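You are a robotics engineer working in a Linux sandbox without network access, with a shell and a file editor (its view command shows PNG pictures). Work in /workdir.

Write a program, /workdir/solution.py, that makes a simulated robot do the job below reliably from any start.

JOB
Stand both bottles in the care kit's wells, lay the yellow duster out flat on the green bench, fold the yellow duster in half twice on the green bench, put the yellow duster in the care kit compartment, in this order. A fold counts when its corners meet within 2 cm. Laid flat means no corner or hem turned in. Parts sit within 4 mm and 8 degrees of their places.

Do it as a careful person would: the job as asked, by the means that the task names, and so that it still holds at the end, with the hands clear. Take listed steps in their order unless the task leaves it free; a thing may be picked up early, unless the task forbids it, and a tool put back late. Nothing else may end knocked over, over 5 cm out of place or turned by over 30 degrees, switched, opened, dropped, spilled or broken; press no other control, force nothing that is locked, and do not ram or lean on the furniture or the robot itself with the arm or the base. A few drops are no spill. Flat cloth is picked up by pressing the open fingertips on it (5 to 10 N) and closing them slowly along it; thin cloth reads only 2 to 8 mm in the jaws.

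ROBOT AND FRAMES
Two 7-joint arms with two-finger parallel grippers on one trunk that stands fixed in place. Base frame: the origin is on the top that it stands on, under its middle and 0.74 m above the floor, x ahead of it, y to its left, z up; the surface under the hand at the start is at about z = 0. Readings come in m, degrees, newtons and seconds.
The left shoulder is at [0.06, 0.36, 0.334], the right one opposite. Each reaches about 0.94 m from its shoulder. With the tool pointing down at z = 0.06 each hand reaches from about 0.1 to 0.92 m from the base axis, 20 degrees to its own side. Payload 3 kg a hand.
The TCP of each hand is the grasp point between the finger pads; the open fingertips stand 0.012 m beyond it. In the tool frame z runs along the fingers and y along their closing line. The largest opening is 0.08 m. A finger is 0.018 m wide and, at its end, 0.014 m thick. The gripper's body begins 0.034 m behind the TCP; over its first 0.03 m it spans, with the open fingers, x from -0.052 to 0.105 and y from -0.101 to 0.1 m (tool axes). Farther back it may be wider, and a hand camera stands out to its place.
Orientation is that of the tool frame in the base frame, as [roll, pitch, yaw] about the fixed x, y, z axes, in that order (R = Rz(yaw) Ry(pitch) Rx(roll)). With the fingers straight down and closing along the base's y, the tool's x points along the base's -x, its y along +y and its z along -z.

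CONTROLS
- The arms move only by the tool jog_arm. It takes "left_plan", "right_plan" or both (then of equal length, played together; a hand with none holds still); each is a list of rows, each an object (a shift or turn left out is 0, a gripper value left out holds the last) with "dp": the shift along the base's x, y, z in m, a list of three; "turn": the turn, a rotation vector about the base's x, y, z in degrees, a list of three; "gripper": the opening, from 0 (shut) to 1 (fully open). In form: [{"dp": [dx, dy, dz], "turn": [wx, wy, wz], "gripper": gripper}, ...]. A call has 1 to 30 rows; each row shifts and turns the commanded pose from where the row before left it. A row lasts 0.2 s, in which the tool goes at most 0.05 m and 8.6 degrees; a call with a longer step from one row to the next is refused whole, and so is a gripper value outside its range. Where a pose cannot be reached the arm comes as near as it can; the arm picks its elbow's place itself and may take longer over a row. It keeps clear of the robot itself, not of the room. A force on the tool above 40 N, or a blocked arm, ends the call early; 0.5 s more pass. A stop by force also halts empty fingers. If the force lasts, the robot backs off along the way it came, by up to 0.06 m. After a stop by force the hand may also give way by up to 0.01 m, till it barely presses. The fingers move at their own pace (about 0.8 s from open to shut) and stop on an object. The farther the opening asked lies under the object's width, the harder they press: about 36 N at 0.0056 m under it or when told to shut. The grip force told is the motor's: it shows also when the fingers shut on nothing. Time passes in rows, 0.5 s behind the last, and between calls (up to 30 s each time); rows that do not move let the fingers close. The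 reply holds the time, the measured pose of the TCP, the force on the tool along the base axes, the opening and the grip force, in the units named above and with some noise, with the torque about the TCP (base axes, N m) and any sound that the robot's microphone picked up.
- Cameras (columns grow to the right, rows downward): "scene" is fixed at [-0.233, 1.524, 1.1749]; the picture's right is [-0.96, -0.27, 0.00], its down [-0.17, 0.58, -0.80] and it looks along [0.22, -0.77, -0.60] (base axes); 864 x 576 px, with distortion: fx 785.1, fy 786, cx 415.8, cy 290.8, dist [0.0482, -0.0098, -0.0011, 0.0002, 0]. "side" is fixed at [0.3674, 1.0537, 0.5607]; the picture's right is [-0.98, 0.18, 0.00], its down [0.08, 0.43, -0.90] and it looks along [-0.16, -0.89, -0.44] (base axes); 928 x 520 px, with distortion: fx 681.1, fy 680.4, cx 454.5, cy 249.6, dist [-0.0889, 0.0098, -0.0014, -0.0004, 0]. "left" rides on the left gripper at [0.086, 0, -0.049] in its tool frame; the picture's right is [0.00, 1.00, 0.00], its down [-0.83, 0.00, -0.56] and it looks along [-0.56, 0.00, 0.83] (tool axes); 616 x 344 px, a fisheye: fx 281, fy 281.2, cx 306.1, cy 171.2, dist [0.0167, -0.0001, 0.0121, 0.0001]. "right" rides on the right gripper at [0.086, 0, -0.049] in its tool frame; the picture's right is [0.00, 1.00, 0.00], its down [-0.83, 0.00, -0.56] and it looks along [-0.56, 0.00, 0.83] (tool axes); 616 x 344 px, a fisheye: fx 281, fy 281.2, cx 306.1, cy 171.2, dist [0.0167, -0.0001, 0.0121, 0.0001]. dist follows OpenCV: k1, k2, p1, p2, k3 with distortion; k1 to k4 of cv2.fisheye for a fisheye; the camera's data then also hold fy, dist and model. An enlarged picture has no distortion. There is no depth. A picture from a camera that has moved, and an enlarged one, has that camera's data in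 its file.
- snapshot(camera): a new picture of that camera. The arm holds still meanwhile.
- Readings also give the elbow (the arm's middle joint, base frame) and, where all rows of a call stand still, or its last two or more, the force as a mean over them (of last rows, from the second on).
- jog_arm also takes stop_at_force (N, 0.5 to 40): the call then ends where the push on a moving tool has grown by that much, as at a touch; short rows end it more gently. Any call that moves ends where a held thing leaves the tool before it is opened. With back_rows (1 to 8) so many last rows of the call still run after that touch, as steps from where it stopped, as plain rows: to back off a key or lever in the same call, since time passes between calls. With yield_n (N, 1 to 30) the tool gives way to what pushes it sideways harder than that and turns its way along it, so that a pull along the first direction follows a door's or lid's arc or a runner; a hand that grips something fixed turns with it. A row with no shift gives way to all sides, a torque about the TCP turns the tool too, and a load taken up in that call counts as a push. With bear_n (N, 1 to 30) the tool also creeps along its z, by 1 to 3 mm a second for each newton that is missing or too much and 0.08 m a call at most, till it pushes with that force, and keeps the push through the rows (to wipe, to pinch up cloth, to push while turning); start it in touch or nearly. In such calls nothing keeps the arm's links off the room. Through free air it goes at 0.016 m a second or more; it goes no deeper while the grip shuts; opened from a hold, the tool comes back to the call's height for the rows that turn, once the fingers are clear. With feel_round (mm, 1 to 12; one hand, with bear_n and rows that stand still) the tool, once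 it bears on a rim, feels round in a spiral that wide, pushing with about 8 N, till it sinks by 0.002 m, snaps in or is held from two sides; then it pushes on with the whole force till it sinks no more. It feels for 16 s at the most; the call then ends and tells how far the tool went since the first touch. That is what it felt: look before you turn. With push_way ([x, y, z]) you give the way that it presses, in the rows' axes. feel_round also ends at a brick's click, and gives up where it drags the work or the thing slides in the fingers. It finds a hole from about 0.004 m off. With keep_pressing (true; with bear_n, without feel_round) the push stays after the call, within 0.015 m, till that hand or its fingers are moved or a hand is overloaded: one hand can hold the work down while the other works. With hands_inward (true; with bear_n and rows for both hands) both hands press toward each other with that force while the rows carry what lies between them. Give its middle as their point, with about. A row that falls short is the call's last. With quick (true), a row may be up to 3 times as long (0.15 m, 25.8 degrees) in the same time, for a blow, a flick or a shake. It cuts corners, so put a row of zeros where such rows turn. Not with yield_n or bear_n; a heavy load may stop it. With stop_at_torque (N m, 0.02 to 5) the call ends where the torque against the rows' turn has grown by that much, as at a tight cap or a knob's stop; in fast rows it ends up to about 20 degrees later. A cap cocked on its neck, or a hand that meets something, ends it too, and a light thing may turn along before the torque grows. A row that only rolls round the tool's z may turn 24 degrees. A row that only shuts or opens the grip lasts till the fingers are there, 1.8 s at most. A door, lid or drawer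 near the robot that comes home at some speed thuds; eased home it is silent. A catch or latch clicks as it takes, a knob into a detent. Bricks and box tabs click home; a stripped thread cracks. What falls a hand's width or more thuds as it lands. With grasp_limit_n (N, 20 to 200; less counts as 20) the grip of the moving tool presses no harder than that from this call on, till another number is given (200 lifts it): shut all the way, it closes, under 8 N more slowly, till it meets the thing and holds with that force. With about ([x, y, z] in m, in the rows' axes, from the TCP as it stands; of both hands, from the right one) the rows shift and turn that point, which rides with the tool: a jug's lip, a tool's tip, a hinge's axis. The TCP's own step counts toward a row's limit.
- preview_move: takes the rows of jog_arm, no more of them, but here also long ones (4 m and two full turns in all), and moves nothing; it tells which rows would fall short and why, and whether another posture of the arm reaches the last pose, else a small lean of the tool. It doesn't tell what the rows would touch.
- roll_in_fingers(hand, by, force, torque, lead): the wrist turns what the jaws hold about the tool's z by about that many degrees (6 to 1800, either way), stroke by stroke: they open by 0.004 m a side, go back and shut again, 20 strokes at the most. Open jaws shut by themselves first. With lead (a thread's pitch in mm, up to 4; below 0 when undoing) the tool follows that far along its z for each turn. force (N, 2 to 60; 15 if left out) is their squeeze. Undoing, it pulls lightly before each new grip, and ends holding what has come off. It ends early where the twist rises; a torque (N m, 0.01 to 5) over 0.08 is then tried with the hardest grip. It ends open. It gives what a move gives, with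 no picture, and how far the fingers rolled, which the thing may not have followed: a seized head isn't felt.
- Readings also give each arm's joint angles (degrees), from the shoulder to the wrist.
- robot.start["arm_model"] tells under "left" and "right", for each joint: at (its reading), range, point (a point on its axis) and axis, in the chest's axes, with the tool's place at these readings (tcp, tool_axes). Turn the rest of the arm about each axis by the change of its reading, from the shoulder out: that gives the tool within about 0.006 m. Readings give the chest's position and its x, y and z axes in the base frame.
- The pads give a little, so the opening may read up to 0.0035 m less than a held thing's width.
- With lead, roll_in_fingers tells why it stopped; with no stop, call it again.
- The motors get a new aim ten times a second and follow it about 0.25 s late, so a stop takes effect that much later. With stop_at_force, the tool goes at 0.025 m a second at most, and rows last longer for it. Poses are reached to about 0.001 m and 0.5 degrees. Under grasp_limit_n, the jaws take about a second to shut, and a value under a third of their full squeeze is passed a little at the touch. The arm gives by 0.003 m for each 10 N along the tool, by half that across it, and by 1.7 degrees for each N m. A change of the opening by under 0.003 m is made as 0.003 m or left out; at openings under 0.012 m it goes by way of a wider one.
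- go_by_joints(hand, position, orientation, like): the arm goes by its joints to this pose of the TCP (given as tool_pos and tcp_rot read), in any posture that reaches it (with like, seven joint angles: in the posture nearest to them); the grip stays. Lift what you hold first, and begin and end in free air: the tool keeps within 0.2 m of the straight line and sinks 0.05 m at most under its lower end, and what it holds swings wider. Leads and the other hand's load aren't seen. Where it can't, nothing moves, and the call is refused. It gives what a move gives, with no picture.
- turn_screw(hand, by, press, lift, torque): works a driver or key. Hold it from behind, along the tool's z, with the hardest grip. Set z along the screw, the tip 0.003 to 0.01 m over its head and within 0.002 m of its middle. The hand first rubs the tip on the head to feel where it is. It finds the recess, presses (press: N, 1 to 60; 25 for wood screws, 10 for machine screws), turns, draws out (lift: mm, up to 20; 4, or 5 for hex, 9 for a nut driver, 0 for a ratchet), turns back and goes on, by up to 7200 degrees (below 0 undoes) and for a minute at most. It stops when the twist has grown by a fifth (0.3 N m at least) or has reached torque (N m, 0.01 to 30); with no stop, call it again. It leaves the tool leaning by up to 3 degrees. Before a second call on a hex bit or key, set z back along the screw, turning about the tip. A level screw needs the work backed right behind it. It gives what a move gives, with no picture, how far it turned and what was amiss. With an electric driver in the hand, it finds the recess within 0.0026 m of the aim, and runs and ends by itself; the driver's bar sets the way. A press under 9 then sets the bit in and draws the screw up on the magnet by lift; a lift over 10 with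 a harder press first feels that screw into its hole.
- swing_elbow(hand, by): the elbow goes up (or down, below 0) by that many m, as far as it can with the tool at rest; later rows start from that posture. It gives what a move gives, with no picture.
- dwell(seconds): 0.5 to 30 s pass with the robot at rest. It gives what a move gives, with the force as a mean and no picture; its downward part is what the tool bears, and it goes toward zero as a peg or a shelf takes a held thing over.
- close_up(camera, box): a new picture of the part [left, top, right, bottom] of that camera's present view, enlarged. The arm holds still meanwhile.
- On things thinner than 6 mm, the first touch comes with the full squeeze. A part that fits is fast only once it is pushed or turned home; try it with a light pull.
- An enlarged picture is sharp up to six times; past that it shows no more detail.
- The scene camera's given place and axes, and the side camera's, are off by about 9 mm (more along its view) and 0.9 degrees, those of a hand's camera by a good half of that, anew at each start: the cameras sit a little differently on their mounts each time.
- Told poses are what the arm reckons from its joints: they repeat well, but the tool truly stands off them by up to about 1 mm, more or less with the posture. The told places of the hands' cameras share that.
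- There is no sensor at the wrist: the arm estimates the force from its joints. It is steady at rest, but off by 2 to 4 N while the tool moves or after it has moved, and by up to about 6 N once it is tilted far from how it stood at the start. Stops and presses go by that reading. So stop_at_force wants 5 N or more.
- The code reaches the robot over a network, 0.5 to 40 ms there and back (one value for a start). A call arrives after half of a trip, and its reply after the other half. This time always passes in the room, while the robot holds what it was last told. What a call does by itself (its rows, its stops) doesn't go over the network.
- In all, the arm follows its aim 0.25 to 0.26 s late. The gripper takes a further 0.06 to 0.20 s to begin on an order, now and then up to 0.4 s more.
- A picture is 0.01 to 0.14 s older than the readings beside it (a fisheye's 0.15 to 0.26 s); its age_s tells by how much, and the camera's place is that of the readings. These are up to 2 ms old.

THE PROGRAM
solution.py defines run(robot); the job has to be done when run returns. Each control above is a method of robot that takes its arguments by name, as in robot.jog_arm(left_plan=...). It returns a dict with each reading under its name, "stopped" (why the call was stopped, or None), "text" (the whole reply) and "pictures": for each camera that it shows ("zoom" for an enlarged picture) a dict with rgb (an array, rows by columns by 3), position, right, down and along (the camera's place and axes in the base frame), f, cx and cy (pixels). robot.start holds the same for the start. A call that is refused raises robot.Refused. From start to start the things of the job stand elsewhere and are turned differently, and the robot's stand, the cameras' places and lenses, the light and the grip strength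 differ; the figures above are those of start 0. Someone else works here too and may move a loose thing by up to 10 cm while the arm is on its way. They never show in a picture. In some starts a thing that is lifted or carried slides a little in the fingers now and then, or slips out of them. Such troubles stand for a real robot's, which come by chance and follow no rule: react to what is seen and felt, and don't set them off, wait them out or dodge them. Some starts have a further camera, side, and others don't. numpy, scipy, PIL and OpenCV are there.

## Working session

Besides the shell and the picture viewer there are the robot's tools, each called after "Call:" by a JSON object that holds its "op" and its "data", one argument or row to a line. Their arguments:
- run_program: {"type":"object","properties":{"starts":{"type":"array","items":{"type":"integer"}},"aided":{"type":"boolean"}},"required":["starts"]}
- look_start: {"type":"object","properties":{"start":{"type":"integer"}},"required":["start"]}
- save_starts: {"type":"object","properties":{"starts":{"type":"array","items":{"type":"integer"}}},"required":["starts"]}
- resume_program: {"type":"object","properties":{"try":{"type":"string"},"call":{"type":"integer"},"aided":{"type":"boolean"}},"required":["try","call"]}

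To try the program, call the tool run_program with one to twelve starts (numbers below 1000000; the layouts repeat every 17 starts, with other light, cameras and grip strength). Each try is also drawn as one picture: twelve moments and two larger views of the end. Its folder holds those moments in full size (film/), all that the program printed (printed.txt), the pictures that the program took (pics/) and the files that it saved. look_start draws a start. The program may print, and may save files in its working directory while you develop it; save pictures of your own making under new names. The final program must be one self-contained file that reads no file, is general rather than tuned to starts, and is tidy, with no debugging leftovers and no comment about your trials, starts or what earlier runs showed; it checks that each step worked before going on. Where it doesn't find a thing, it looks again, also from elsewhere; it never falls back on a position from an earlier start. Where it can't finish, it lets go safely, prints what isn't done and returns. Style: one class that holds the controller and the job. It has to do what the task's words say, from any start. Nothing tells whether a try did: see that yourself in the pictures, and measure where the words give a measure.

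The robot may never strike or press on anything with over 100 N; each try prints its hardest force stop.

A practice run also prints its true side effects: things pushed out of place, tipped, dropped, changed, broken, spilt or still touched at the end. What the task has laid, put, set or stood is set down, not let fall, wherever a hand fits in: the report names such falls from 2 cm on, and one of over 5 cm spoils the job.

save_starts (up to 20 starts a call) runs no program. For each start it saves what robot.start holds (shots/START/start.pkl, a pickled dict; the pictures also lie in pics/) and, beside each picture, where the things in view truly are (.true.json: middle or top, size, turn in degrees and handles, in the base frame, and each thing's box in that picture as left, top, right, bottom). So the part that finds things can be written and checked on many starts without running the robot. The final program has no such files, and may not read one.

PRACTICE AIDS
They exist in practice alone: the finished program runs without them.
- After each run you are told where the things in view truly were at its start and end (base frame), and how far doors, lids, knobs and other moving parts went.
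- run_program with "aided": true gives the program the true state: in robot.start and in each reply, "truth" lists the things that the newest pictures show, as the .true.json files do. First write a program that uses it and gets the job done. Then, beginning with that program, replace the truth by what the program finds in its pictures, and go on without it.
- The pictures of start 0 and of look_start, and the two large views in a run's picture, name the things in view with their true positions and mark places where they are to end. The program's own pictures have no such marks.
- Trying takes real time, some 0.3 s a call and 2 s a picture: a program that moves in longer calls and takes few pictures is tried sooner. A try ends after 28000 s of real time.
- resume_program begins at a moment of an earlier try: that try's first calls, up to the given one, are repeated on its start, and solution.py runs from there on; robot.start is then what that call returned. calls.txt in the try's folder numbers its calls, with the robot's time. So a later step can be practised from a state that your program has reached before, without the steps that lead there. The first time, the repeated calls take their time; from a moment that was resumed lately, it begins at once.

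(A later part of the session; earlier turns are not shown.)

```bash
cd /workdir; cat src/70_fold.py src/80_stow.py src/90_job.py; cat dev/e_all.py dev/debug.py dev/starts.py
```

```text
    # ------------------------------------------------------------------ folding the duster

    @staticmethod
    def page_turn(starts, ends, asides):
        """The legs on which both hands pinch a strip's end, their wrists leaning apart, and turn it over.

        The corners at both ends, and how far beside the long edges the hands stay, are given for left and right.
        """
        legs = [{} for _ in range(7)]
        for hand, start, end, aside in zip(HANDS, starts, ends, asides):
            forward, grip = unit(end - start), PINCH_INSET + WIDE_PINCH
            origin, way = start + SIDE[hand] * aside * across(forward), np.linalg.norm(end - start) - grip - FLAP_SHORT
            for leg, (ahead, z, tip) in zip(legs, (
                    (-WIDE_PINCH / 2, 0.014, 0), (0.002, 0.05, 0), (0.2 * way, 0.09, 0), (0.54 * way, 0.11, 15),
                    (0.81 * way, 0.085, 22), (way - 0.004, 0.055, 25), (way, 0.045, 25))):
                leg[hand] = tipped(pose_of(origin + (grip + ahead) * forward, z, bearing(-forward) - 90 * SIDE[hand], -18,
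                                           opening=WIDE_PINCH), forward, -tip)
        return legs

    def strip_place(self, side):
        """Where the duster, folded once and lying along x, leaves the arms room for the second fold."""
        middles = grid(np.arange(0.34, 0.44, 0.01), np.arange(-0.02, 0.2, 0.01))
        corners = np.array([[1, 0.5], [1, -0.5]]) * side / 2
        legs = self.page_turn(corners, corners * [-1, 1], (0.02, 0.02))
        lack = sum(np.maximum(0.012 - self.margins(hand, changed(np.tile(leg[hand], (len(middles), 1)), middles + leg[hand][:2])), 0)
                   for leg in legs[::3] for hand in HANDS)
        lack += np.maximum(0.06 - self.ground_room(middles[:, None] + grid(*[np.linspace(-1, 1, 9)] * 2) * corners[0]).min(axis=1), 0)
        return middles[np.argmin(np.linalg.norm(middles - (0.41, 0.03), axis=1) + 10 * lack)]

    def fold_once(self, duster):
        """Lifts the duster along its middle, so that its halves hang side by side, and trails them down as one.

        Returns the direction from the open edge to the crease.
        """
        side = duster['size'].mean()
        middle, length, ground = self.strip_place(side), (side - PINCH) / 2, 2 * LAYER
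        travel = 1.25 * length + 0.05
        stops = [(travel, length + 0.05), (travel, length + 0.02 + ground), (travel - 0.04, length - 0.01 + ground),
                 (0.42 * travel, length / 2 + ground), (0.025, ground + 0.012), (0, ground + 0.004)]
        ways, courses, curling = [], [], self.curling_corners(duster) - duster['middle']
        for turns, angle in itertools.product(range(4), (90, 270)):
            corners, forward = np.roll(duster['quad'], turns, axis=0), heading(angle)
            ends = np.array([corners[:2].mean(axis=0), corners[2:].mean(axis=0)])
            ahead = -across(unit(ends[1] - ends[0]))
            turn, points = wrapped(angle - bearing(ahead)), ends + 0.018 * unit(ends[::-1] - ends) - 0.002 * ahead
            beneath = curling[np.argmax(curling @ ahead)]
            if abs(turn) < 135 and turned(beneath, turn)[0] > 0:
                path = self.path_to(middle + forward * (side / 4 - PINCH / 2), forward, stops)
                near_kit = np.maximum(0.04 - self.off_kit(path[0][:2] + np.outer(np.linspace(-side, side, 9) / 2, [1, 0])), 0)
                poses = [pose_of(point, 0.014, bearing(ahead) - 90, opening=PINCH) for point in points]
                ways.append((abs(turn) / 60 + 100 * near_kit.max() + 4 * (beneath @ self.laid < 0),
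                             self.carry_tracks(poses, turn, path, np.linalg.norm(points[0] - points[1])), [0, 0]))
                courses.append(forward)
        cost, index, legs = self.plan_tracks(ways)
        forward = courses[index]
        self.note('fold1', legs[0], cost)
        log('RES fold1', middle, forward, 'curling', curling + duster['middle'], 'laid', self.laid, ways[index][0])
        if (self.travel(legs[1]) and self.pinch(legs[0], 0.016)
                and self.move(*shut(legs[1:3]), step=0.012) and self.move(*shut(legs[3:5]), step=0.025)):
            self.duster_place = middle
            legs = self.stretched(shut(legs[5:]), np.linalg.norm(self.aim[LEFT][:2] - self.aim[RIGHT][:2]) + 0.02)
            if self.move(*legs[:2], {'rows': 2}, *legs[2:], {'rows': 1}, step=0.02):
                opened = [{hand: changed(pose, pose[:2] + forward * ahead, pose[2] + rise, opening=opening)
                           for hand, pose in legs[-1].items()} for ahead, rise, opening in (
                    (0.008, 0, 0.02), (0.018, 0, 0.04), (0.028, 0, 0.056), (0.04, 0.003, 0.056))]
                self.move(*opened[:3], {'rows': 2}, {**opened[3], 'step': 0.01})
        self.drop_cloth()
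        return forward

    def fold_again(self, strip, crease):
        """Turns the strip's far end over onto its near one. Returns the direction in which it went."""
        by_x = strip['quad'][np.argsort(-strip['quad'][:, 0])]
        starts, ends = (pair[np.argsort(-pair[:, 1])] for pair in (by_x[:2], by_x[2:]))
        forward = unit(np.sum(ends - starts, axis=0))
        legs = self.page_turn(starts, ends, [0.024 if SIDE[hand] * crease[1] > 0 else 0.019 for hand in HANDS])
        self.note('fold2', legs[0], min(self.margins(h, [l[h] for l in legs]).min() for h in HANDS) * 1000)
        if (self.travel(self.above(legs[0], 0.04)) and self.reachable(legs) and self.pinch(legs[0], 0.016, forward, depth=0.002)
                and self.move({**shut(legs)[1], 'step': 0.012}, *shut(legs[2:]), step=0.025)):
            self.move(*({hand: tipped(changed(pose, pose[:2] + forward * ahead, z, opening=opening), forward, tip)
                         for hand, pose in legs[-1].items()} for ahead, z, tip, opening in (
                (0.006, 0.045, 0, 0.018), (0.014, 0.043, 5, 0.03), (0.014, 0.043, 5, 0.03), (0.006, TRAVEL_HEIGHT, 5, 0.03))))
            self.duster_place = 0.25 * starts.mean(axis=0) + 0.75 * ends.mean(axis=0)
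        self.drop_cloth()
        return forward

    def smooth_fold(self, crease, forward):
        """Wipes out the hem that the second fold has left turned back. Returns the duster if it then lies folded."""
        packet = self.see_duster()
        self.is_folded(packet, 2)
        for _ in range(3):
            if packet['size'][1] > 0.23 or packet['fill'] < 0.8:
                break
            open_end, crease_end = (max(packet['quad'], key=lambda corner: corner @ (forward + way * crease)) for way in (-1, 1))
            along = unit(crease_end - open_end)
            for end, aside in ((open_end, 0.031), (crease_end, -0.035)):
                self.turn_out(end + aside * along - (FLAP_SHORT + 0.034) * forward, forward)
            packet = self.see_duster()
            self.is_folded(packet, 2)
            outward = unit(forward - along)
            self.turn_out(open_end - 0.07 * outward, outward)
            packet = self.see_duster()
            if self.is_folded(packet, 2):
                return packet
        return None

    # ------------------------------------------------------------------ putting the duster away

    def slide_way(self, packet, goal, turn):
        """The cost and the (x, y, turn) stops of a way on which the folded duster slides clear of everything."""
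        start, rim = packet['middle'], packet['frame'] - packet['middle']
        rim = np.concatenate([rim, rim / 3, (rim + np.roll(rim, 1, axis=0)) / 2])
        vias = grid(*(mean + np.arange(-5, 6) * 0.04 for mean in (start + goal) / 2), [0, turn / 2, turn])
        share = np.linspace(0, 1, 7)[:, None, None]
        first, last = np.append(start, 0), np.append(goal, turn)
        stops = np.concatenate([first + (vias - first) * share[:-1], vias + (last - vias) * share])
        angles = np.radians(stops[..., 2, None, None])
        points = stops[..., None, :2] + np.cos(angles) * rim + np.sin(angles) * rim[:, ::-1] * [-1, 1]
        lack = np.maximum(0.015 - self.ground_room(points).min(axis=-1), 0)
        costs = 100 * lack.sum(axis=0) + 2 * np.linalg.norm(np.diff(stops[..., :2], axis=0), axis=-1).sum(axis=0)
        return costs.min(), stops[::2, np.argmin(costs)]

    def plan_stroke(self, stops):
        """The legs on which one hand slides the folded duster through as many of the stops as it can."""
        for count in range(len(stops), 1, -1):
            track = np.array([pose_of(stop[:2], 0.02, stop[2], opening=0.06) for stop in stops[:count]])
            legs = self.plan_tracks([(0, [changed(track, yaw=track[:, 3] + angle)], [0]) for angle in range(0, 180, 20)], 0.1)[2]
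            if self.feasible(legs):
                return legs
        raise Trouble('the folded duster cannot be slid to the kit')

    def slide(self, stops):
        """Presses open fingertips on the folded duster's middle and slides it through (x, y, turn) stops."""
        while len(stops) > 1:
            legs = self.plan_stroke(stops)
            self.note('slide', legs[0], len(legs))
            if not self.travel(self.above(legs[0], 0.045)):
                return
            (hand, pressed), = self.press(legs[0], 0.025, 0.0008).items()
            self.move(*(self.above(leg, pressed[2] - self.touch_height(pressed)) for leg in legs[1:]), step=0.02)
            self.duster_place = self.aim[hand][:2]
            self.move({hand: changed(self.aim[hand], z=TRAVEL_HEIGHT)})
            stops = stops[len(legs) - 1:]

    def entry(self, angle):
        """For the folded duster coming from this side of the kit: where its middle waits, and where the drag ends."""
        middle, outward = COMPARTMENT_MIDDLE - [0.012 * abs(np.sin(np.radians(angle))), 0], heading(angle)
        diamond = turned(SQUARE * DUSTER / 4, angle + 45)
        diamond = np.concatenate([diamond + (np.roll(diamond, 1, axis=0) - diamond) * share for share in (0, 0.25, 0.5, 0.75)])
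        back = next(back for back in np.arange(0.15, 0.4, 0.005)
                    if (np.abs(middle + back * outward + diamond) - KIT_HALF).max(axis=1).min() > 0.035)
        ahead = min(0.085, *((COMPARTMENT_HALF - 0.03) / np.maximum(np.abs(outward), 0.01)))
        return self.on_kit(middle + back * outward), self.on_kit(middle - ahead * outward)

    def drag_ways(self, tip, forward, end, cost=0.0):
        """Ways on which the jaws take the folded duster's closed corner and draw it over the kit's rim."""
        start = tip - BEAK * forward
        stops = ((start, 0.014, 0), (start + 0.015 * forward, 0.055, 0), (0.6 * start + 0.4 * end, 0.07, 1),
                 (end - 0.06 * forward, 0.065, 1), (end, 0.034, 1))
        return [(cost + abs(twist) / 20, [np.array([
            pose_of(xy, z, bearing(forward) + twist * share, opening=0.078 if z < 0.02 else 0.03) for xy, z, share in stops])], [0])
            for twist in (0, -45, 45)]

    def plan_entry(self, packet, closed):
        """The stops of the slide, and the direction and the end of the drag, that get the duster into the kit."""
        ways, courses = [], []
        for angle, farther in itertools.product(range(90, 271, 15), (0.0, 0.1)):
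            forward, (waiting, end) = -heading(angle + self.kit[2]), self.entry(angle)
            waiting = waiting - farther * forward
            cost, stops = self.slide_way(packet, waiting, wrapped(bearing(forward) - bearing(closed)))
            if cost < 30:
                cost += abs(wrapped(angle - 45, 90)) / 30 + 10 * farther
                ways += self.drag_ways(waiting + 0.113 * forward, forward, end, cost)
                courses += [(stops, forward, end)] * 3
        cost, index, legs = self.plan_tracks(ways, 0.02)
        log('RES entry', round(wrapped(bearing(-courses[index][1]) - self.kit[2])), round(cost, 1), round(ways[index][0], 1), [(h, [l[h][3:6].round().tolist() for l in legs[::2]], legs[0][h][:2]) for h in legs[0]])
        return courses[index]

    def draw_in(self, packet, forward, end):
        """Takes the folded duster by its leading corner and draws it over the kit's rim."""
        tip = max(packet['frame'], key=lambda corner: corner @ forward)
        cost, _, legs = self.plan_tracks(self.drag_ways(tip, unit(tip - packet['middle']), end), 0.02)
        self.note('drag', legs[0], cost)
        if cost < 2 * WORST_COST and self.travel(self.above(legs[0], 0.045)) and self.pinch(legs[0], 0.012, depth=0.0):
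            if self.move({**shut(legs)[1], 'step': 0.012}, *shut(legs[2:]), step=0.015):
                self.duster_place = self.on_kit(COMPARTMENT_MIDDLE)
        self.drop_cloth()

    def overhang_of(self, packet):
        """How far the folded duster's middle, and its outline, lie beyond the compartment's walls."""
        return [(np.abs(turned(points - self.on_kit(COMPARTMENT_MIDDLE), -self.kit[2])) - COMPARTMENT_HALF).max()
                for points in (packet['middle'], packet['outline'])]

    def put_away(self, packet, closed):
        """Slides the folded duster next to the kit, its closed corner first, and draws it into the compartment.

        Returns whether it lies there still folded.
        """
        entry = None
        for _ in range(8):
            closed = unit(max(packet['frame'] - packet['middle'], key=lambda corner: corner @ closed))
            middle, outline = self.overhang_of(packet)
            log('RES overhang', round(middle, 3), round(outline, 3))
            if outline < -0.002:
                return True
            if middle < -0.03:
                turn = wrapped(self.kit[2] - bearing(packet['frame'][1] - packet['frame'][0]), 90)
                self.slide(np.linspace([*packet['middle'], 0], [*self.on_kit(COMPARTMENT_MIDDLE), turn], 3))
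            elif entry and np.linalg.norm(packet['middle'] - entry[0][-1, :2]) < 0.03 and closed @ entry[1] > 0.95:
                self.draw_in(packet, *entry[1:])
            else:
                self.check_kit()
                entry = self.plan_entry(packet, closed)
                self.slide(entry[0])
                closed = entry[1]
            packet = self.see_duster()
            if self.off_kit(packet['middle']) < 0.05:
                self.follow_kit([packet['view']])
            if not self.is_folded(packet, 2):
                break
        return False

    # ------------------------------------------------------------------ the job

    def stow_duster(self):
        """Lays the duster flat, folds it twice and puts it away; begins anew where a step has come out badly."""
        for _ in range(10):
            try:
                self.check_kit()
                crease = self.fold_once(self.lay_flat())
                strip = self.see_duster()
                if self.is_folded(strip, 1):
                    forward = self.fold_again(strip, crease)
                    packet = self.smooth_fold(crease, forward)
                    if packet and self.put_away(packet, crease - forward):
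                        return
            except Trouble as trouble:
                print('beginning anew:', trouble)
                log('RES trouble', trouble)
                self.drop_cloth()
        raise Trouble('the duster is not folded and put away')
LIMIT = 2300
def closeup(j, tag, point, yaw=None, distance=0.2):
    hand = LEFT if point[1] > 0 else RIGHT
    v = j.look_at(hand, raised(point, 0.005), distance, yaw, 200)
    keep = {k: v[k] for k in v if k not in ('red', 'blue', 'light', 'bench', 'yellow', 'smooth', 'shading')}
    pickle.dump(dict(view=keep, truth=j.robot.truth['yellow duster'], point=point), open(f'c{j.count:02d}_{tag}.pkl', 'wb'))

def is_folded(j, d, layers):
    C = report(j, f'F{layers}')[:, :2]
    D = np.sort(np.linalg.norm(C[:, None] - C, axis=2), axis=1)
    if layers == 1: return 0.11 < d['size'][0] < 0.2 and d['size'][1] > 0.25 and D[:, 1].max() < 0.035
    return d['size'][1] < 0.2 and d['size'][0] > 0.135 and D.max() < 0.021
Job.is_folded = is_folded

def iron(j, point, outward, depth, seconds):
    anchor = point - 0.05 * outward
    openings = np.linspace(0.008, 0.036, 5)
    track = np.array([pose_of(anchor + outward * opening / 2, 0.018, bearing(outward) - 90, opening=opening) for opening in openings[[0, -1]]])
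    cost, _, legs = j.plan_tracks([(0, [track], [0])], STEADY)
    if cost < 20 and j.travel(j.above(legs[0], 0.04)):
        (hand, pose), = j.press(legs[0], 0.018, 0.001).items()
        j.move(*({hand: tipped(changed(pose, pose[:2] + outward * (opening - openings[0]) / 2, opening=opening), outward,
                                  -np.degrees(0.0008 / (opening + 0.014)))} for opening in openings), {'rows': 2})
        if depth:
            j.move({hand: tipped(changed(j.aim[hand], z=j.aim[hand][2] - depth), outward, 3), 'step': 0.002}, {'rows': 2})
            j.state = j.robot.dwell(seconds=seconds)
            log('RES force', j.state[hand + '_wrist_force'])
        j.move({hand: changed(j.aim[hand], z=TRAVEL_HEIGHT)})
        return hand

plain_see = Job.see_duster
def see(j):
    d = plain_see(j)
    C = np.array(j.robot.truth['yellow duster']['own_corners'])
    if d['area'] > 0.8 and d['fill'] > 0.84 and getattr(j, 'irons', 0) < 2:
        for k in (1, 3):
            i = np.argmin(np.linalg.norm(d['quad'] - C[k, :2], axis=1))
            if C[k, 2] >= 0.007 and np.linalg.norm(d['quad'][i] - C[k, :2]) < 0.02:
                j.irons = getattr(j, 'irons', 0) + 1
                j.note('iron')
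                closeup(j, 'curl', d['quad'][i])
                for depth, seconds in ((0, 0), (0.003, 1), (0.006, 10)):
                    hand = iron(j, d['quad'][i], unit(d['quad'][i] - d['middle']), depth, seconds)
                    if hand is None: break
                    j.picture(hand, raised(d['quad'][i], 0.0), 200)
                    after = j.robot.truth['yellow duster']['own_corners'][k]
                    log('RES IRON', k, C[k], depth, seconds, after)
                    if after[2] < 0.005: break
                return plain_see(j)
    return d
Job.see_duster = see

def run(robot):
    j = Job(Spy(robot))
    j.chance = np.random.default_rng(j.robot.id + 5)
    j.survey()
    for name in BOTTLES:
        try: j.stow_bottle(name)
        except Trouble as t: log('RES trouble', t)
    try:
        j.stow_duster()
        j.note('DONE')
    except TimeUp:
        pass
    j.travel({})


# ======================= development only =======================
import time, pickle
np.set_printoptions(precision=3, suppress=True, linewidth=220)
LOG = open('log.txt', 'w')
def log(*a):
    print(*a, file=LOG, flush=True)

class TimeUp(Exception): pass
class Spy:
    def __init__(self, robot):
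        self.last = 0; self.r = robot; self.start = robot.start; self.Refused = robot.Refused
        self.t0 = time.time(); self.n = 0; self.truth = {}; self.note(robot.start)
        self.id = STARTS.get(tuple(robot.start['left_tool_pos']), -1)
    def note(self, s):
        for t in s.get('truth') or []:
            was = self.truth.get(t['name'])
            if was and any(k in t['name'] for k in ('kit', 'bottle', 'brush', ' tin')) and 'centre' in t and np.linalg.norm(np.subtract(t['centre'], was['centre'])) > 0.003:
                log('RES MOVED', t['name'], was['centre'], t['centre'], t.get('tilt'))
            self.truth[t['name']] = t
            if t['name'] == 'yellow duster' and t['own_corners'] != getattr(self, 'last', 0) and s.get('pictures'):
                self.last = t['own_corners']
                C = np.array(t['own_corners'])
                log('   truth', t['own_corners'], 'open', t['lies_open'], 'top', t['top_z'], 'sides', np.linalg.norm(C - np.roll(C, -1, 0), axis=1))
    def __getattr__(self, name):
        f = getattr(self.r, name)
        def call(**kw):
            s = f(**kw); self.n += 1
            head = f"  #{self.n} {name} rt={time.time()-self.t0:.0f} t={s.get('clock')}"
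            if name == 'jog_arm':
                extra = [l for l in s['text'].split('\n') if not l.startswith(('clock', 'left_', 'right_', 'chest', 'left joints', 'right joints', 'stop'))]
                for h in HANDS:
                    if h + '_plan' in kw:
                        head += f" | {h[0]}{len(kw[h+'_plan'])} {s[h+'_tool_pos']} F={s[h+'_wrist_force']} o={s[h+'_opening']} g={s[h+'_finger_force']}"
                if s['stopped'] or extra: head += f"\n  !! {s['stopped']} {extra} q={s['left_joint angles']} {s['right_joint angles']}"
            log(head); self.note(s)
            return s
        return call

LIMIT = 1700
def note(self, what, poses=None, cost=0):
    duster = self.duster
    if time.time() - self.robot.t0 > LIMIT and what in ('hang', 'tips', 'hem', 'corners', 'frame', 'flip'): raise TimeUp
    self.count = getattr(self, 'count', 0) + 1
    v = duster['view']; mid = duster['middle']; cell = 0.001; o = mid - 0.24
    im = np.clip(top_view(v, v['rgb'], o, (480, 480), cell, 0.002), 0, 255).astype(np.uint8)[..., ::-1].copy()
    px = lambda p: tuple(int(round(t)) for t in ((np.asarray(p)[:2] - o) / cell)[::-1])
    T = self.robot.truth.get('yellow duster')
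    if T:
        for c in T['own_corners']: cv2.circle(im, px(c), 5, (0, 0, 255), 1, cv2.LINE_AA)
    for h, p in (poses or {}).items():
        u = heading(p[3] + 90) * p[6] / 2
        cv2.line(im, px(p[:2] - u), px(p[:2] + u), (255, 0, 0) if h == LEFT else (255, 0, 255), 2, cv2.LINE_AA)
    cv2.putText(im, f"{self.robot.id}.{self.count} {what} a={duster['area']:.2f} T={T['lies_open'] if T else '-'}", (3, 470), 0, 0.8, (255, 255, 255), 2, cv2.LINE_AA)
    cv2.imwrite(f'n{self.count:02d}.jpg', im)
    log('RES note', self.count, what, round(cost, 1), round(duster['area'], 3), T['lies_open'] if T else '', 'call', self.robot.n, 'rt', round(time.time() - self.robot.t0))
    keep = {k: v[k] for k in v if k not in ('red', 'blue', 'light', 'bench', 'yellow', 'smooth', 'shading')}
    pickle.dump(dict(view=keep, truth=T, kit=self.kit, bottles=self.bottles, walls=self.walls, room=None if self.room is None else self.room.astype(np.float16), err=self.camera_error, bench=self.bench_colour, aim=self.aim, call=self.robot.n), open(f'n{self.count:02d}.pkl', 'wb'))
Job.note = note

def peek(j, tag, forward, save=True):
    if not getattr(j, 'peeking', False): return
    j.move({h: j.aim[h] for h in HANDS}, {'rows': 1})
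    j.peeks = getattr(j, 'peeks', 0) + 1
    out = []
    for h in HANDS:
        p = j.measured(h)
        if p[2] > 0.299 and j.rests(h): continue
        v = j.picture(h, p[:3] - [0, 0, 0.012], 280)
        if save: cv2.imwrite(f'p{j.peeks:03d}{h[0]}_{tag}.jpg', cv2.resize(v['rgb'][..., ::-1], (480, round(480 * v['rgb'].shape[0] / v['rgb'].shape[1])), interpolation=cv2.INTER_AREA))
        C = np.array(j.robot.truth['yellow duster']['own_corners'])
        text = h[0] + f" o={j.state[h+'_opening']}"
        for k in range(4):
            d = C[k] - p[:3]
            if np.linalg.norm(d) < 0.1: text += f" c{k}({1000*d[:2]@forward:.0f},{1000*d[:2]@across(forward):.0f},{1000*d[2]+12:.0f})"
        out.append(text)
    log('RES peek', j.peeks, tag, ' | '.join(out))
Job.peek = peek

def report(j, what, variant=''):
    C = np.array(j.robot.truth['yellow duster']['own_corners'])
    D = np.linalg.norm(C[:, None] - C, axis=2) * 1000
    log('RES RESULT', what, variant, 'd01 d23 d12 d30 d02 d13', np.round([D[0, 1], D[2, 3], D[1, 2], D[3, 0], D[0, 2], D[1, 3]]), j.duster['size'], round(j.duster['fill'], 2))
    j.note(what)
    return C

def glance(j, tag):
    if not getattr(j, 'peeking', False): return
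    j.peeks = getattr(j, 'peeks', 0) + 1
    hands = [h for h in HANDS if not j.rests(h)]
    mid = np.mean([j.aim[h][:3] for h in hands], axis=0); mid[2] = mid[2] / 2 + 0.01
    for cam in ('scene',):
        if not hasattr(j, 'fixed'):
            j.fixed = j.robot.snapshot(camera=cam)['pictures'][cam]
        c = j.fixed
        p = pixels_of(dict(c, place=np.array(c['position']), axes=np.array([c['right'], c['down'], c['along']]).T), mid)
        r = 0.2 * c['f'] / np.linalg.norm(mid - c['position'])
        p = np.clip(p, r + 1, np.array(c['rgb'].shape[1::-1]) - r - 1)
        v = j.robot.close_up(camera=cam, box=[int(p[0] - r), int(p[1] - 0.75 * r), int(p[0] + r), int(p[1] + 0.75 * r)])['pictures']['zoom']
        cv2.imwrite(f'g{j.peeks:03d}_{tag}.jpg', cv2.resize(v['rgb'][..., ::-1], (480, 360), interpolation=cv2.INTER_AREA))
    log('RES glance', j.peeks, tag, j.robot.truth['yellow duster']['own_corners'], [j.state[h + '_opening'] for h in hands], [j.aim[h][:3] for h in hands])
Job.glance = glance
STARTS = {(0.5503, 0.1035, 0.286): 0, (0.548, 0.114, 0.3115): 1, (0.4896, 0.2441, 0.2997): 2, (0.5553, 0.0669, 0.2746): 3, (0.5507, 0.0892, 0.2775): 4, (0.5421, 0.1229, 0.3454): 5, (0.688, 0.0439, 0.2787): 6, (0.5425, 0.2642, 0.3113): 7, (0.6076, 0.0269, 0.3172): 8, (0.6471, 0.2633, 0.2941): 9, (0.5973, 0.1106, 0.3308): 10, (0.5456, 0.1255, 0.2842): 11, (0.4985, 0.2054, 0.3186): 12, (0.6318, 0.0697, 0.289): 13, (0.4937, 0.2403, 0.3406): 14, (0.5952, 0.3514, 0.3019): 15, (0.5111, 0.1836, 0.3231): 16, (0.5549, 0.0803, 0.3468): 17, (0.5059, 0.0915, 0.3389): 18, (0.5528, 0.1733, 0.3532): 19}
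```

```bash
cd /workdir; cat dev/state.py dev/e_tmp.py | head -80; cat dev/e_study_f2.py; grep -v "truth\|swing" runs/068_start15*/log.txt | cut -c1-210 | grep -A60 "note.*fold2" | head -90
```

```text
def resumed(robot):
    import zlib, base64
    S = pickle.loads(zlib.decompress(base64.b64decode("eJzt3X1sE+cZAPDzR+JAGeEjbFDRXbpVVdQBBQ1tKR17IwL1hEdWkIoYow1OcuFMHTv1R0OgcC4bkHRXAeKglFa0HVOnTVO6rXRlVcFmpYWxqasKU7oWWoNUWMsG3tZ2Lgr27sMX+85n+7Vz5wbzPH9Evrvnnt977/ve+SzBXci6+8whQoyNXANredAV4Ngve4Jd3b2zWtu9PmpWV9AdcDl9Pmcvx45r9VHtXo8/4Au2B7hdHFslZnKszdMhpeziHMQWrtnUxm3jlnENDpPDsoWjq9iqjkBvNyXsYu5s5Pr7pK0W1vQdrqWlZXGSD/GPgwhwbf3NUzf9dHb99lsG0QNfp++8tupM+CeXlh46P66+ieM3s7Y2byDgpvyc0OSJvZTb7e2p97rc9dJ6jrbSNqEZ9Bi5EWZ+YWJ/8wSrmaw5dfYs6vvsxXv2734/LJSzo8D6c/aBug1bOXZyD+0KUPXdXrfLTxcu13D+gUN0zVm045M5XHjjO+pyQbaqx+l2+znazFb7251up4/vAXq8sg/oSdk90FyzavsfP21YdRFxW/ks+g56ZnPNNOvy8TN/92FYXMU31trpozRat+TEC1tEJDgns6Mf0eroBSdeICAgICAgICAgICAgICAgICAgICAgICAgvqhgkhkR17umuGjKJJIJXQE+IsIai8JIjpxQNjpqiKEsGBNW2Yw14uUyavUec6UxJKwi9TZs2QWRsYbY+YzehrLzkyH1bNbDUHa+cIJYjDbiWUemv5FQD7k01XQ1khHVcBhhJMP5jNIu9VmGOjINS2nDU1uMIZxMRhiZnQMGvlFbmkGOBmNIlVyCgcpgMIWMzJMOlWYUIko2QsOf1FdAjUgniweNSVii6Y+FjYiyQZiGLT0fC54eqfu6dIMwjdr0XCELG6oG4RrpRKawoWwQ7rWdTI9jYSKpbBC+EUl9wphWSWWDcA0k/QYgsKZVUtmg4g1bofpCKBqEb8jzEWPqlmgww/MRy5AbZDPQUCTjGuk5T+IYcnI5DLIIw5TORDiGIhnfkM9dBsdQJOc1hk/phNCvIUMM5ekWkVZiEfIJogA1o1ZjN6xLiTx5LcUaMY1jyxlDmckhbCOusS53iMlkYYPUaBqpLpYjxLqoWEOaHgymERGSMz0sQ0rFJMTRk+d+EUaUwJ5WUs/KY5fPQMrd4gT+kIuFmeKNRPaqPBFLH3MRBj+OWDcMqYjKh5HXYFR7DWHPXGUUY5QaN4KhEwGGPkYxJ9yNbmBfx8Eoi4F5KwUGUcz9ARjlMEgwsA0ExqgyGDCwDb0IMHQxdLtNrBgj93CUw9DtNrFijNxjrtttYsUYucejHIZut4k3gEGCMaoMBAa2wYAxqgzdiMo39LuFA0MPQ7/bRDD0MPS7Tax8Q7/bxMo3yAoxUBkMpgyGfkTlGwwYo8rQjwADjMozGDBGlaEfAcb1YjBg3HCGfgQY14vBgAEGGDkN/QgwwEgHAwYYYIChg6EfUfkGAwYYYIABBhhgXPeGfkTlGwwYYIABBhhggAEGGCVE7ufcgZEVYIABxhdqVMq1BIwbz6iUc7BSjEqZV2CAAQYYYIABBhhgXEdGotD7P3QwYoXeK6ODEZL+N76hBiE9HcFIQ6htK4NhMtgQX4JhsBFPlTHSiJXBiAplkLFGRChDGmuEhDK1ZTBsxhpEMcYzOYpczv/MGbFM3ndOpo0hrUf97GWeJfL/Q5dEUUb2450SJ/J36BCS33WDacSzS4VSSSiHEbXJhqlUY/h9dih+JmRuyzZCpuH3beEZsayXv4RUuerDSQi7F2VE1TVi6lz1/IoJbFyuU5IRUeeqJ0VUuIbEijEi6vFQd1XWHI4I1xCDjVCGgfAMdVfkS5YNm/y6LRLPUJ/nBQ1COPeKMqLqaYNnRKRNtcYY0g3JqDNihQ3ldummJ2XY8Az147YMMOIFDdXkVhgWvO9BZW9jGky0KEMdWbmqEyieaZhKM0LqXFVnGmKochUGoYuRlSkaSP6WGbmhdfujNJiSjEg+YNiQ359pjDGkMFBJxvD3eY7nOIoGKb8/szQj/Qpc7e0JhUGO0Gj8q1FGxk6mv9jvzk4IZRq1IzW0MyNEx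jAYZER1N1B+w2aMERPXltGwlPZ7sJAxJK4N6WhkZyYyDZMxRlJ3QyMhlGEQOhhaDxyOCkYklfBIKYayYVpGLNOYMHJD6wI/lPkW8NyBbWh9USUEIzoSY0iRqPllWA4jpK+h+YUb1dfQ/MKNYRkI2yA1jVoMQ2vPVMSVmVoDEkv/IMwT2s8Rjgu0qoFaA8KnkAUJwjxl0/hfxepMBFEzd9IY4tGxC156+uBRgviemQipUvua6qf1Tb94+LJ/P1/+rgtzjs1Wp0BAQEBAQEBAQEBAXHfBBbg21kL5fNxGroG1uqnOAEdbaZuD2MLRY7Zxy7gGh8lRzS9M7G+e3TFl7j8e3ukM9wRnLK+2rA7/KHKfndm3Bg1O/ucT5sP3o+8+MfnWZ30bULxxz5yBfwXCYvUqn2sNna/qwolbN784+CDavODYD7/S5Q/vW7rzf7+pW4eWXX1q4mlyLXIv/tn26Svo8H9o18mLry9HQtUgW9VGedppodn0wuzaFn5hPGvunMv190nrLPSklpaWxcLvJfGPg+DL9DePixwlj+zoajpyYcqeJqEy7dCutpLPfWvelCP3rlt2ZIZ5b5PUCovT1ZWrDTbp+Bq7nyYWBle/h6b+OHLyuUXPo22XiQNvzn4HKUdiXpP8aUPdgP3c+oMoV2vkulJ2FAnZdQOD4W+KcUpV9zbNukHW2u7s8meMuvCpptvrdwVcXo/GaMk92lioR6fW3vTS873Hz6IP3/rae59vegVNdr526hvU31D+2SDU38jvffyVQ49Xx5aHpTbH0Mzm6ZfOf2ueNJesHd6eXI0Tdn65jfn7/N6P0dVNa18N7FqBrjQusvs+P5einW6vZ02eveXsFIlS1STa1MnZmx7aIbaKNbev45f8tz7Jxz5+qZdfojrF4LtIWHpolzgafItdfq3DtUpm/dveVtub03amzJvDoZebNp8/3icvp1re5e2g3Bxr63T5aaqX4vhjWUO1+jk7esM6dVfg1bWsxbemjVuywrSENjss27ig3NE4wyoc++Bc4ejfRfNnnN534RZ+Mh377SzPAdxB4z6rbt37/fuGB00axHvwBm3CirsOnnj449ROy9HKT//w7mPXcAdNzpY67A6UqibS9J7ROGTHB+rWn7MP0D/PGK4ga3Z1cA6CrQr4ggFaOi89zi5+vy/1Um63t6e+I+gPUD6OrW6nPAEfxd3PNdjR6Wv//f2i5/5sR3uFWbDpqh3d27bk7X//cohibe1en4fy+YVEMff1rx5aemkLaUev7X60+razd9pRn7QTJW4+PnZ+94HBsfbw0ds/Wnf62id2tDpVStz8weM/+ODujpX28GFBPHk0LYmb3+cL3vzMETv607cdb/ziyv703hR/TN7u1vX8kbO/rplz+0e97E38hGhVNy93BUNbT7Fj3C7K3+rtpjx8E69IdYLBWf8H0ldEjQ==")))
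    spy = Spy(robot); spy.id = S['id']
    spy.start = dict(robot.start, pictures={h: dict(c, rgb=np.zeros(c['rgb'], np.uint8)) for h, c in S['cams'].items()})
    spy.start['arm_model'] = {'left': {'at': [21.49, 3.76, 6.22, 120.98, -0.49, 55.3, 28.04], 'range': [[-164.0, 164.0], [-99.0, 99.0], [-164.0, 164.0], [6.0, 174.0], [-164.0, 164.0], [-33.0, 179.0], [-209.0, 119.0]], 'point': [[0.06, 0.36, 0.0], [0.06, 0.36, 0.0], [0.0793, 0.3524, 0.3154], [0.1521, 0.3141, 0.31], [0.4727, 0.1446, 0.1592], [0.4727, 0.1446, 0.1592], [0.5505, 0.1034, 0.0521]], 'axis': [[0.0, 0.0, -1.0], [0.3664, 0.9305, 0.0], [-0.061, 0.024, -0.9979], [0.4647, 0.8854, -0.0071], [-0.726, 0.3856, 0.5694], [0.469, 0.8832, -0.0001], [0.0001, 0.0, 1.0]], 'slides': [False, False, False, False, False, False, False], 'tcp': [0.5504, 0.1034, -0.0479], 'tool_axes': [[-1.0, -0.0011, 0.0001], [-0.0011, 1.0, 0.0], [-0.0001, 0.0, -1.0]]}, 'right': {'at': [-0.47, -16.19, 0.28, 142.95, 0.09, 53.21, -0.3], 'range': [[-164.0, 164.0], [-99.0, 99.0], [-164.0, 164.0], [6.0, 174.0], [-164.0, 164.0], [-33.0, 179.0], [-209.0, 119.0]], 'point': [[0.06, -0.36, 0.0], [0.06, -0.36, 0.0], [-0.0281, -0.3593, 0.3035], [0.0511, -0.3595, 0.3265], [0.4081, -0.361, 0.1628], [0.4081, -0.361, 0.1628], [0.4962, -0.3614, 0.0558]], 'axis': [[0.0, 0.0, 1.0], [0.0083, 1.0, 0.0], [-0.2789, 0.0023, 0.9603], [0.0035, 1.0, -0.0014], [0.8011, -0.0037, -0.5985], [0.0044, 1.0, -0.0002], [0.0005, -0.0002, -1.0]], 'slides': [False, False, False, False, False, False, False], 'tcp': [0.4962, -0.3614, -0.0442], 'tool_axes': [[-1.0, -0.0009, -0.0005], [-0.0009, 1.0, -0.0002], [0.0005, -0.0002, -1.0]]}}
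    j = Job(spy)
    j.kit, j.bottles, j.walls, j.camera_error, j.bench_colour, j.aim = S['kit'], S['bottles'], S['walls'], S['err'], S['bench'], S['aim']
    j.free = np.unpackbits(S['free'])[:450 * 800].reshape(450, 800)
    j.free = cv2.morphologyEx(j.free, cv2.MORPH_CLOSE, disc(14))
    j.room = cv2.distanceTransform(j.free.astype(np.uint8), cv2.DIST_L2, 5) * MAP_CELL
    j.duster_place = np.mean(S['truth']['own_corners'], axis=0)[:2]
    return j
def run(robot):
    j = Job(Spy(robot))
    def timed(name, track, **kw):
        j.move(track[0])
        t = j.state['clock']; q0 = {h: np.array(j.state[h + '_joint angles']) for h in HANDS}
        ok = j.play(track, kw)
        log('RES', name, 'rows', len(track) - 1, 'took', round(j.state['clock'] - t - 0.5, 2), ok, j.state['stopped'], [np.array(j.state[h + '_joint angles']) - q0[h] for h in HANDS])
    Z = 0.1
    def pair(x, z, pitch=20): return {h: pose_of((x, 0.02 + 0.14 * SIDE[h]), z + Z, -90 * SIDE[h], pitch) for h in HANDS}
    j.travel(pair(0.3, 0.3))
    land = [(0, 0), (0.07, -0.03), (0.14, -0.08), (0.195, -0.135), (0.23, -0.19)]
    for x0, s in ((0.2, 1), (0.6, -1)):
        for k in (2, 3, 5): timed(f'land {x0} {k}', [pair(x0 + s * dx, 0.29 + dz) for dx, dz in land[:k]], quick=True)
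    for a in (0.05, 0.08, 0.11):
        timed(f'shake {a}', [pair(0.4 + a * d, 0.31) for d in (-1, 0, 1, 0) * 3 + (-1,)], quick=True)
        timed(f'one {a}', [pair(0.3 + a * d, 0.31) for d in (0, 1, 2)], quick=True)
    timed('plain', [pair(0.2 + 0.049 * d, 0.29) for d in range(7)])
    def f1(y, z): return {LEFT: pose_of((0.54, y), z + Z, 0, 10), RIGHT: pose_of((0.26, y), z + Z, 0, 10)}
    j.travel(f1(0.0, 0.2))
    for y0, s in ((-0.13, 1), (0.17, -1)):
        for a in (0.05, 0.07, 0.09):
            timed(f'f1 {y0} {a}', [f1(y0 + s * a * d * 0.9, 0.17 - a * d * 0.4) for d in range(3)], quick=True)

def variant():
    import os, re
    return int(re.search(r'(\d+)_start', os.getcwd()).group(1)) if re.search(r'(\d+)_start', os.getcwd()) else 0

def side(j, tag, save=True, hand=RIGHT):
    j.peeks = getattr(j, 'peeks', 0) + 1
    j.move({h: j.aim[h] for h in HANDS}, {'rows': 1})
    p = j.measured(hand); q = p[:3].copy(); q[2] = q[2] / 2 if q[2] > 0.05 else 0.01
    v = j.picture(hand, q, 330)
    if save: cv2.imwrite(f'g{j.peeks:03d}_{tag}.jpg', v['rgb'][..., ::-1])
    C = np.array(j.robot.truth['yellow duster']['own_corners'])
    D = np.linalg.norm(C[:, None] - C, axis=2).max()
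    log('RES side', tag, np.round((C - [p[0], p[1], 0]) * 1000).astype(int).tolist(), round(D * 1000), p[:3], [j.state[h + '_opening'] for h in HANDS], [np.round(j.state[h + '_joint angles'])[[2, 4, 5]] for h in HANDS], round(time.time() - j.robot.t0))

def run(robot):
    j = resumed(robot); j.peeking = False
    V = [dict(w=0.074, o=0.0075, i=0.025, step=0.047, tip=27), dict(w=0.074, o=0.0075, i=0.025, step=0.024, tip=27), dict(w=0.076, o=0.007, i=0.023, step=0.047, tip=12)][(variant() - 41) % 3]
    log('RES variant', V)
    d = j.see_duster()
    inset, w = V['i'], V['w']
    f = d['frame']; x = f[:, 0].mean(); y0, y1 = np.sort(f[:, 1])[:2].mean(), np.sort(f[:, 1])[2:].mean(); L = d['size'][1]
    poses = {LEFT: pose_of((x, y1 - 0.016), 0.014, -90, -18, 0, w), RIGHT: pose_of((x, y0 + inset), 0.014, 90, -18, 0, w)}
    j.hover(j.above(poses, 0.05))
    pressed = j.press(poses, 0.016, 0.003)
    j.move({h: changed(p, opening=V['o']) for h, p in pressed.items()}, {'rows': 4})
    side(j, 'pinched')
    Lh = (L - w) / 2 + 0.016
    F = np.array([1.0, 0])
    def at(dx, z, tip=V['tip']):
        return {h: tipped(changed(p, xy=p[:2] + [dx, 0], z=z, opening=V['o']), F, tip) for h, p in poses.items()}
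    j.move(at(0, 0.04, 5), at(-0.005, 0.09, 15), at(-0.03, Lh + 0.02, 27), {**at(-0.15, Lh + 0.02, 27), 'step': 0.02}, at(-0.15, Lh + 0.012, 27), step=0.012)
    side(j, 'hang')
    j.move(at(-0.015, Lh - 0.018), at(0.02, Lh - 0.045), at(0.065, 0.048, 27), {**at(0.078, 0.038, 27), 'step': 0.01}, step=V['step'])
    side(j, 'laid')
    ends = {h: j.aim[h] for h in HANDS}
    j.move({h: changed(p, opening=0.024) for h, p in ends.items()}, {'rows': 2},
           {**{h: changed(p, xy=p[:2] + F * 0.045, z=p[2], opening=0.024) for h, p in ends.items()}, 'step': 0.01})
    side(j, 'opened')
    j.move({h: tipped(changed(j.aim[h], z=0.12), F, -10) for h in HANDS})
    j.duster_place = np.array([x + 0.04, (y0 + y1) / 2])
    j.see_duster()
    report(j, 'F2')
RES note 20 fold2 10.4 0.569 0.53 call 391 rt 2537
  #392 go_by_joints rt=2543 t=774.3
  #393 go_by_joints rt=2546 t=776.8
  #394 jog_arm rt=2549 t=778.8 | l2 [0.5302, 0.1932, 0.0539] F=[1.3, -1.6, 2.1] o=0.048 g=0.0 | r2 [0.5326, 0.0767, 0.0539] F=[0.8, -0.8, 1.6] o=0.048 g=0.1
  #395 preview_move rt=2549 t=None
  #396 jog_arm rt=2550 t=779.5 | l1 [0.5303, 0.193, 0.03] F=[-1.0, -1.6, 0.9] o=0.048 g=0.1 | r1 [0.5323, 0.0776, 0.0302] F=[-0.5, -0.4, 0.7] o=0.048 g=0.1
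  #397 jog_arm rt=2556 t=781.2 | l6 [0.5309, 0.1929, 0.0163] F=[-0.6, -1.7, 7.2] o=0.0479 g=0.1
  #398 jog_arm rt=2565 t=783.0 | r6 [0.5328, 0.0766, 0.0172] F=[0.0, 0.2, 2.8] o=0.048 g=0.3
  !! stopped in row 6 (right hand): the force on the tool changed by as much as was asked; the commanded pose now lies on the row's line, as far along as the tool got [] q=[-14.7, 33.8, 29.3, 137.1, 10.1, 9.7, 
touch {'left': np.float64(0.003), 'right': np.float64(0.0036)}
  #399 jog_arm rt=2568 t=783.8 | l1 [0.5309, 0.193, 0.0168] F=[-0.3, -1.0, 2.6] o=0.048 g=0.0 | r1 [0.5324, 0.0769, 0.0168] F=[1.2, -0.1, 6.1] o=0.0479 g=0.1
  #400 jog_arm rt=2579 t=785.5 | l6 [0.5077, 0.1931, 0.0174] F=[1.5, -1.3, 2.6] o=0.0029 g=12.8 | r6 [0.5085, 0.0775, 0.0175] F=[1.3, 0.4, 5.8] o=0.0034 g=32.1
RES pinch 0 {'left': (0.0029, 12.8, array([  0.53 ,   0.193, -89.751, -18.   ,   0.048])), 'right': (0.0034, 32.1, array([  0.532,   0.077,  90.433, -18.   ,   0.048]))}
  #401 jog_arm rt=2602 t=789.0 | l15 [0.3272, 0.1918, 0.0475] F=[1.2, -3.5, 2.1] o=0.0024 g=11.4 | r15 [0.3247, 0.0764, 0.045] F=[-0.1, -1.4, 1.7] o=0.0032 g=32.1
  #402 jog_arm rt=2610 t=790.9 | l5 [0.3213, 0.1923, 0.1026] F=[-0.1, -2.8, 1.7] o=0.0301 g=0.1 | r5 [0.3189, 0.0754, 0.0993] F=[0.3, 0.0, 0.5] o=0.0302 g=0.0
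  #403 jog_arm rt=2611 t=791.6 | l1 [0.3204, 0.2241, 0.1023] F=[1.9, -3.0, 0.1] o=0.0301 g=0.0 | r1 [0.3191, 0.0441, 0.1] F=[-1.0, 1.1, 0.9] o=0.0302 g=0.1
  #404 go_by_joints rt=2615 t=794.4
  #405 go_by_joints rt=2619 t=798.6
  #406 jog_arm rt=2620 t=800.0 | l1 [0.3627, 0.1364, 0.3776] F=[1.7, -1.7, -0.7] o=0.0799 g=0.0 | r1 [0.5005, -0.3701, 0.3003] F=[-0.4, -0.3, -0.5] o=0.0799 g=0.0
  #407 close_up rt=2622 t=None
RES RESULT F2  d01 d23 d12 d30 d02 d13 [12.  5. 77. 80. 85. 73.] [0.156 0.168] 0.93
RES note 21 F2 0 0.269 0.25 call 407 rt 2623
RES wipe 1.3 [0.365 0.084] [-1.    -0.006]
  #408 go_by_joints rt=2625 t=802.3
  #409 go_by_joints rt=2628 t=804.8
  #410 jog_arm rt=2630 t=806.2 | r2 [0.3612, 0.0842, 0.0529] F=[-0.8, -0.5, 1.2] o=0.0071 g=0.0
  #411 jog_arm rt=2632 t=806.9 | r1 [0.3615, 0.0848, 0.0309] F=[0.2, -0.1, 1.2] o=0.0071 g=0.1
  #412 jog_arm rt=2640 t=808.8 | r6 [0.3619, 0.085, 0.0181] F=[-0.8, -0.9, 2.8] o=0.0071 g=0.2
  !! stopped in row 6 (right hand): the force on the tool changed by as much as was asked; the commanded pose now lies on the row's line, as far along as the tool got [] q=[-0.9, -10.5, -0.3, 133.6, -0.4, 67.0,
touch {'right': np.float64(0.0051)}
  #413 jog_arm rt=2644 t=809.5 | r1 [0.3614, 0.0845, 0.0176] F=[-0.9, -0.7, 6.2] o=0.0071 g=0.5
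  #414 jog_arm rt=2658 t=812.5 | r12 [0.3252, 0.0843, 0.0175] F=[1.0, -0.5, 6.5] o=0.0792 g=0.0
  #415 jog_arm rt=2663 t=813.4 | r2 [0.3242, 0.0833, 0.0988] F=[-0.3, -1.2, 1.0] o=0.0797 g=0.1
RES wipe 1.7 [0.358 0.179] [-1.    -0.006]
  #416 go_by_joints rt=2665 t=814.8
  #417 jog_arm rt=2666 t=816.2 | r2 [0.3547, 0.1791, 0.0523] F=[0.1, -0.3, 0.3] o=0.0076 g=0.1
  #418 jog_arm rt=2668 t=816.9 | r1 [0.3548, 0.1791, 0.0308] F=[-0.2, -0.9, 1.8] o=0.0076 g=0.1
  #419 jog_arm rt=2675 t=818.6 | r6 [0.3547, 0.1792, 0.0197] F=[0.1, -0.3, 3.6] o=0.0076 g=0.1
  !! stopped in row 6 (right hand): the force on the tool changed by as much as was asked; the commanded pose now lies on the row's line, as far along as the tool got [] q=[-0.9, -10.5, -0.2, 133.6, -0.4, 67.0,
touch {'right': np.float64(0.0077)}
  #420 jog_arm rt=2677 t=819.3 | r1 [0.3549, 0.1792, 0.0189] F=[-0.2, 0.3, 6.1] o=0.0074 g=0.1
  #421 jog_arm rt=2695 t=822.2 | r12 [0.3194, 0.1791, 0.0184] F=[2.0, 0.4, 5.0] o=0.0799 g=0.1
  #422 jog_arm rt=2700 t=823.3 | r2 [0.3184, 0.1786, 0.0986] F=[0.1, -1.0, 1.2] o=0.0799 g=0.2
  #423 go_by_joints rt=2704 t=826.3
  #424 go_by_joints rt=2707 t=827.8
  #425 close_up rt=2708 t=None
RES RESULT F2  d01 d23 d12 d30 d02 d13 [ 7. 23.  1. 26.  6. 22.] [0.166 0.171] 0.91
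RES note 22 F2 0 0.285 0.26 call 425 rt 2708
RES wipe 1.5 [0.297 0.104] [-0.68  -0.733]
  #426 go_by_joints rt=2711 t=830.1
  #427 go_by_joints rt=2715 t=832.6
  #428 jog_arm rt=2717 t=834.0 | r2 [0.2942, 0.1011, 0.0531] F=[-0.5, -0.7, 1.6] o=0.008 g=0.1
  #429 jog_arm rt=2718 t=834.8 | r1 [0.2943, 0.1016, 0.0311] F=[-0.5, -1.0, 1.0] o=0.008 g=0.0
  #430 jog_arm rt=2723 t=836.6 | r6 [0.2943, 0.1023, 0.0176] F=[-0.6, -0.6, 2.6] o=0.0081 g=0.2
  !! stopped in row 6 (right hand): the force on the tool changed by as much as was asked; the commanded pose now lies on the row's line, as far along as the tool got [] q=[-0.3, -10.5, -0.9, 133.6, -0.4, 67.0,
touch {'right': np.float64(0.0046)}
  #431 jog_arm rt=2726 t=837.3 | r1 [0.294, 0.1013, 0.0175] F=[0.0, 1.1, 4.5] o=0.008 g=0.0
  #432 jog_arm rt=2742 t=840.2 | r12 [0.2703, 0.0754, 0.0167] F=[1.7, 0.1, 5.9] o=0.0799 g=0.0
  #433 jog_arm rt=2744 t=841.3 | r2 [0.2699, 0.074, 0.0995] F=[-0.3, 0.1, 0.3] o=0.0799 g=0.0
  #434 go_by_joints rt=2748 t=844.2
  #435 go_by_joints rt=2751 t=845.8
```

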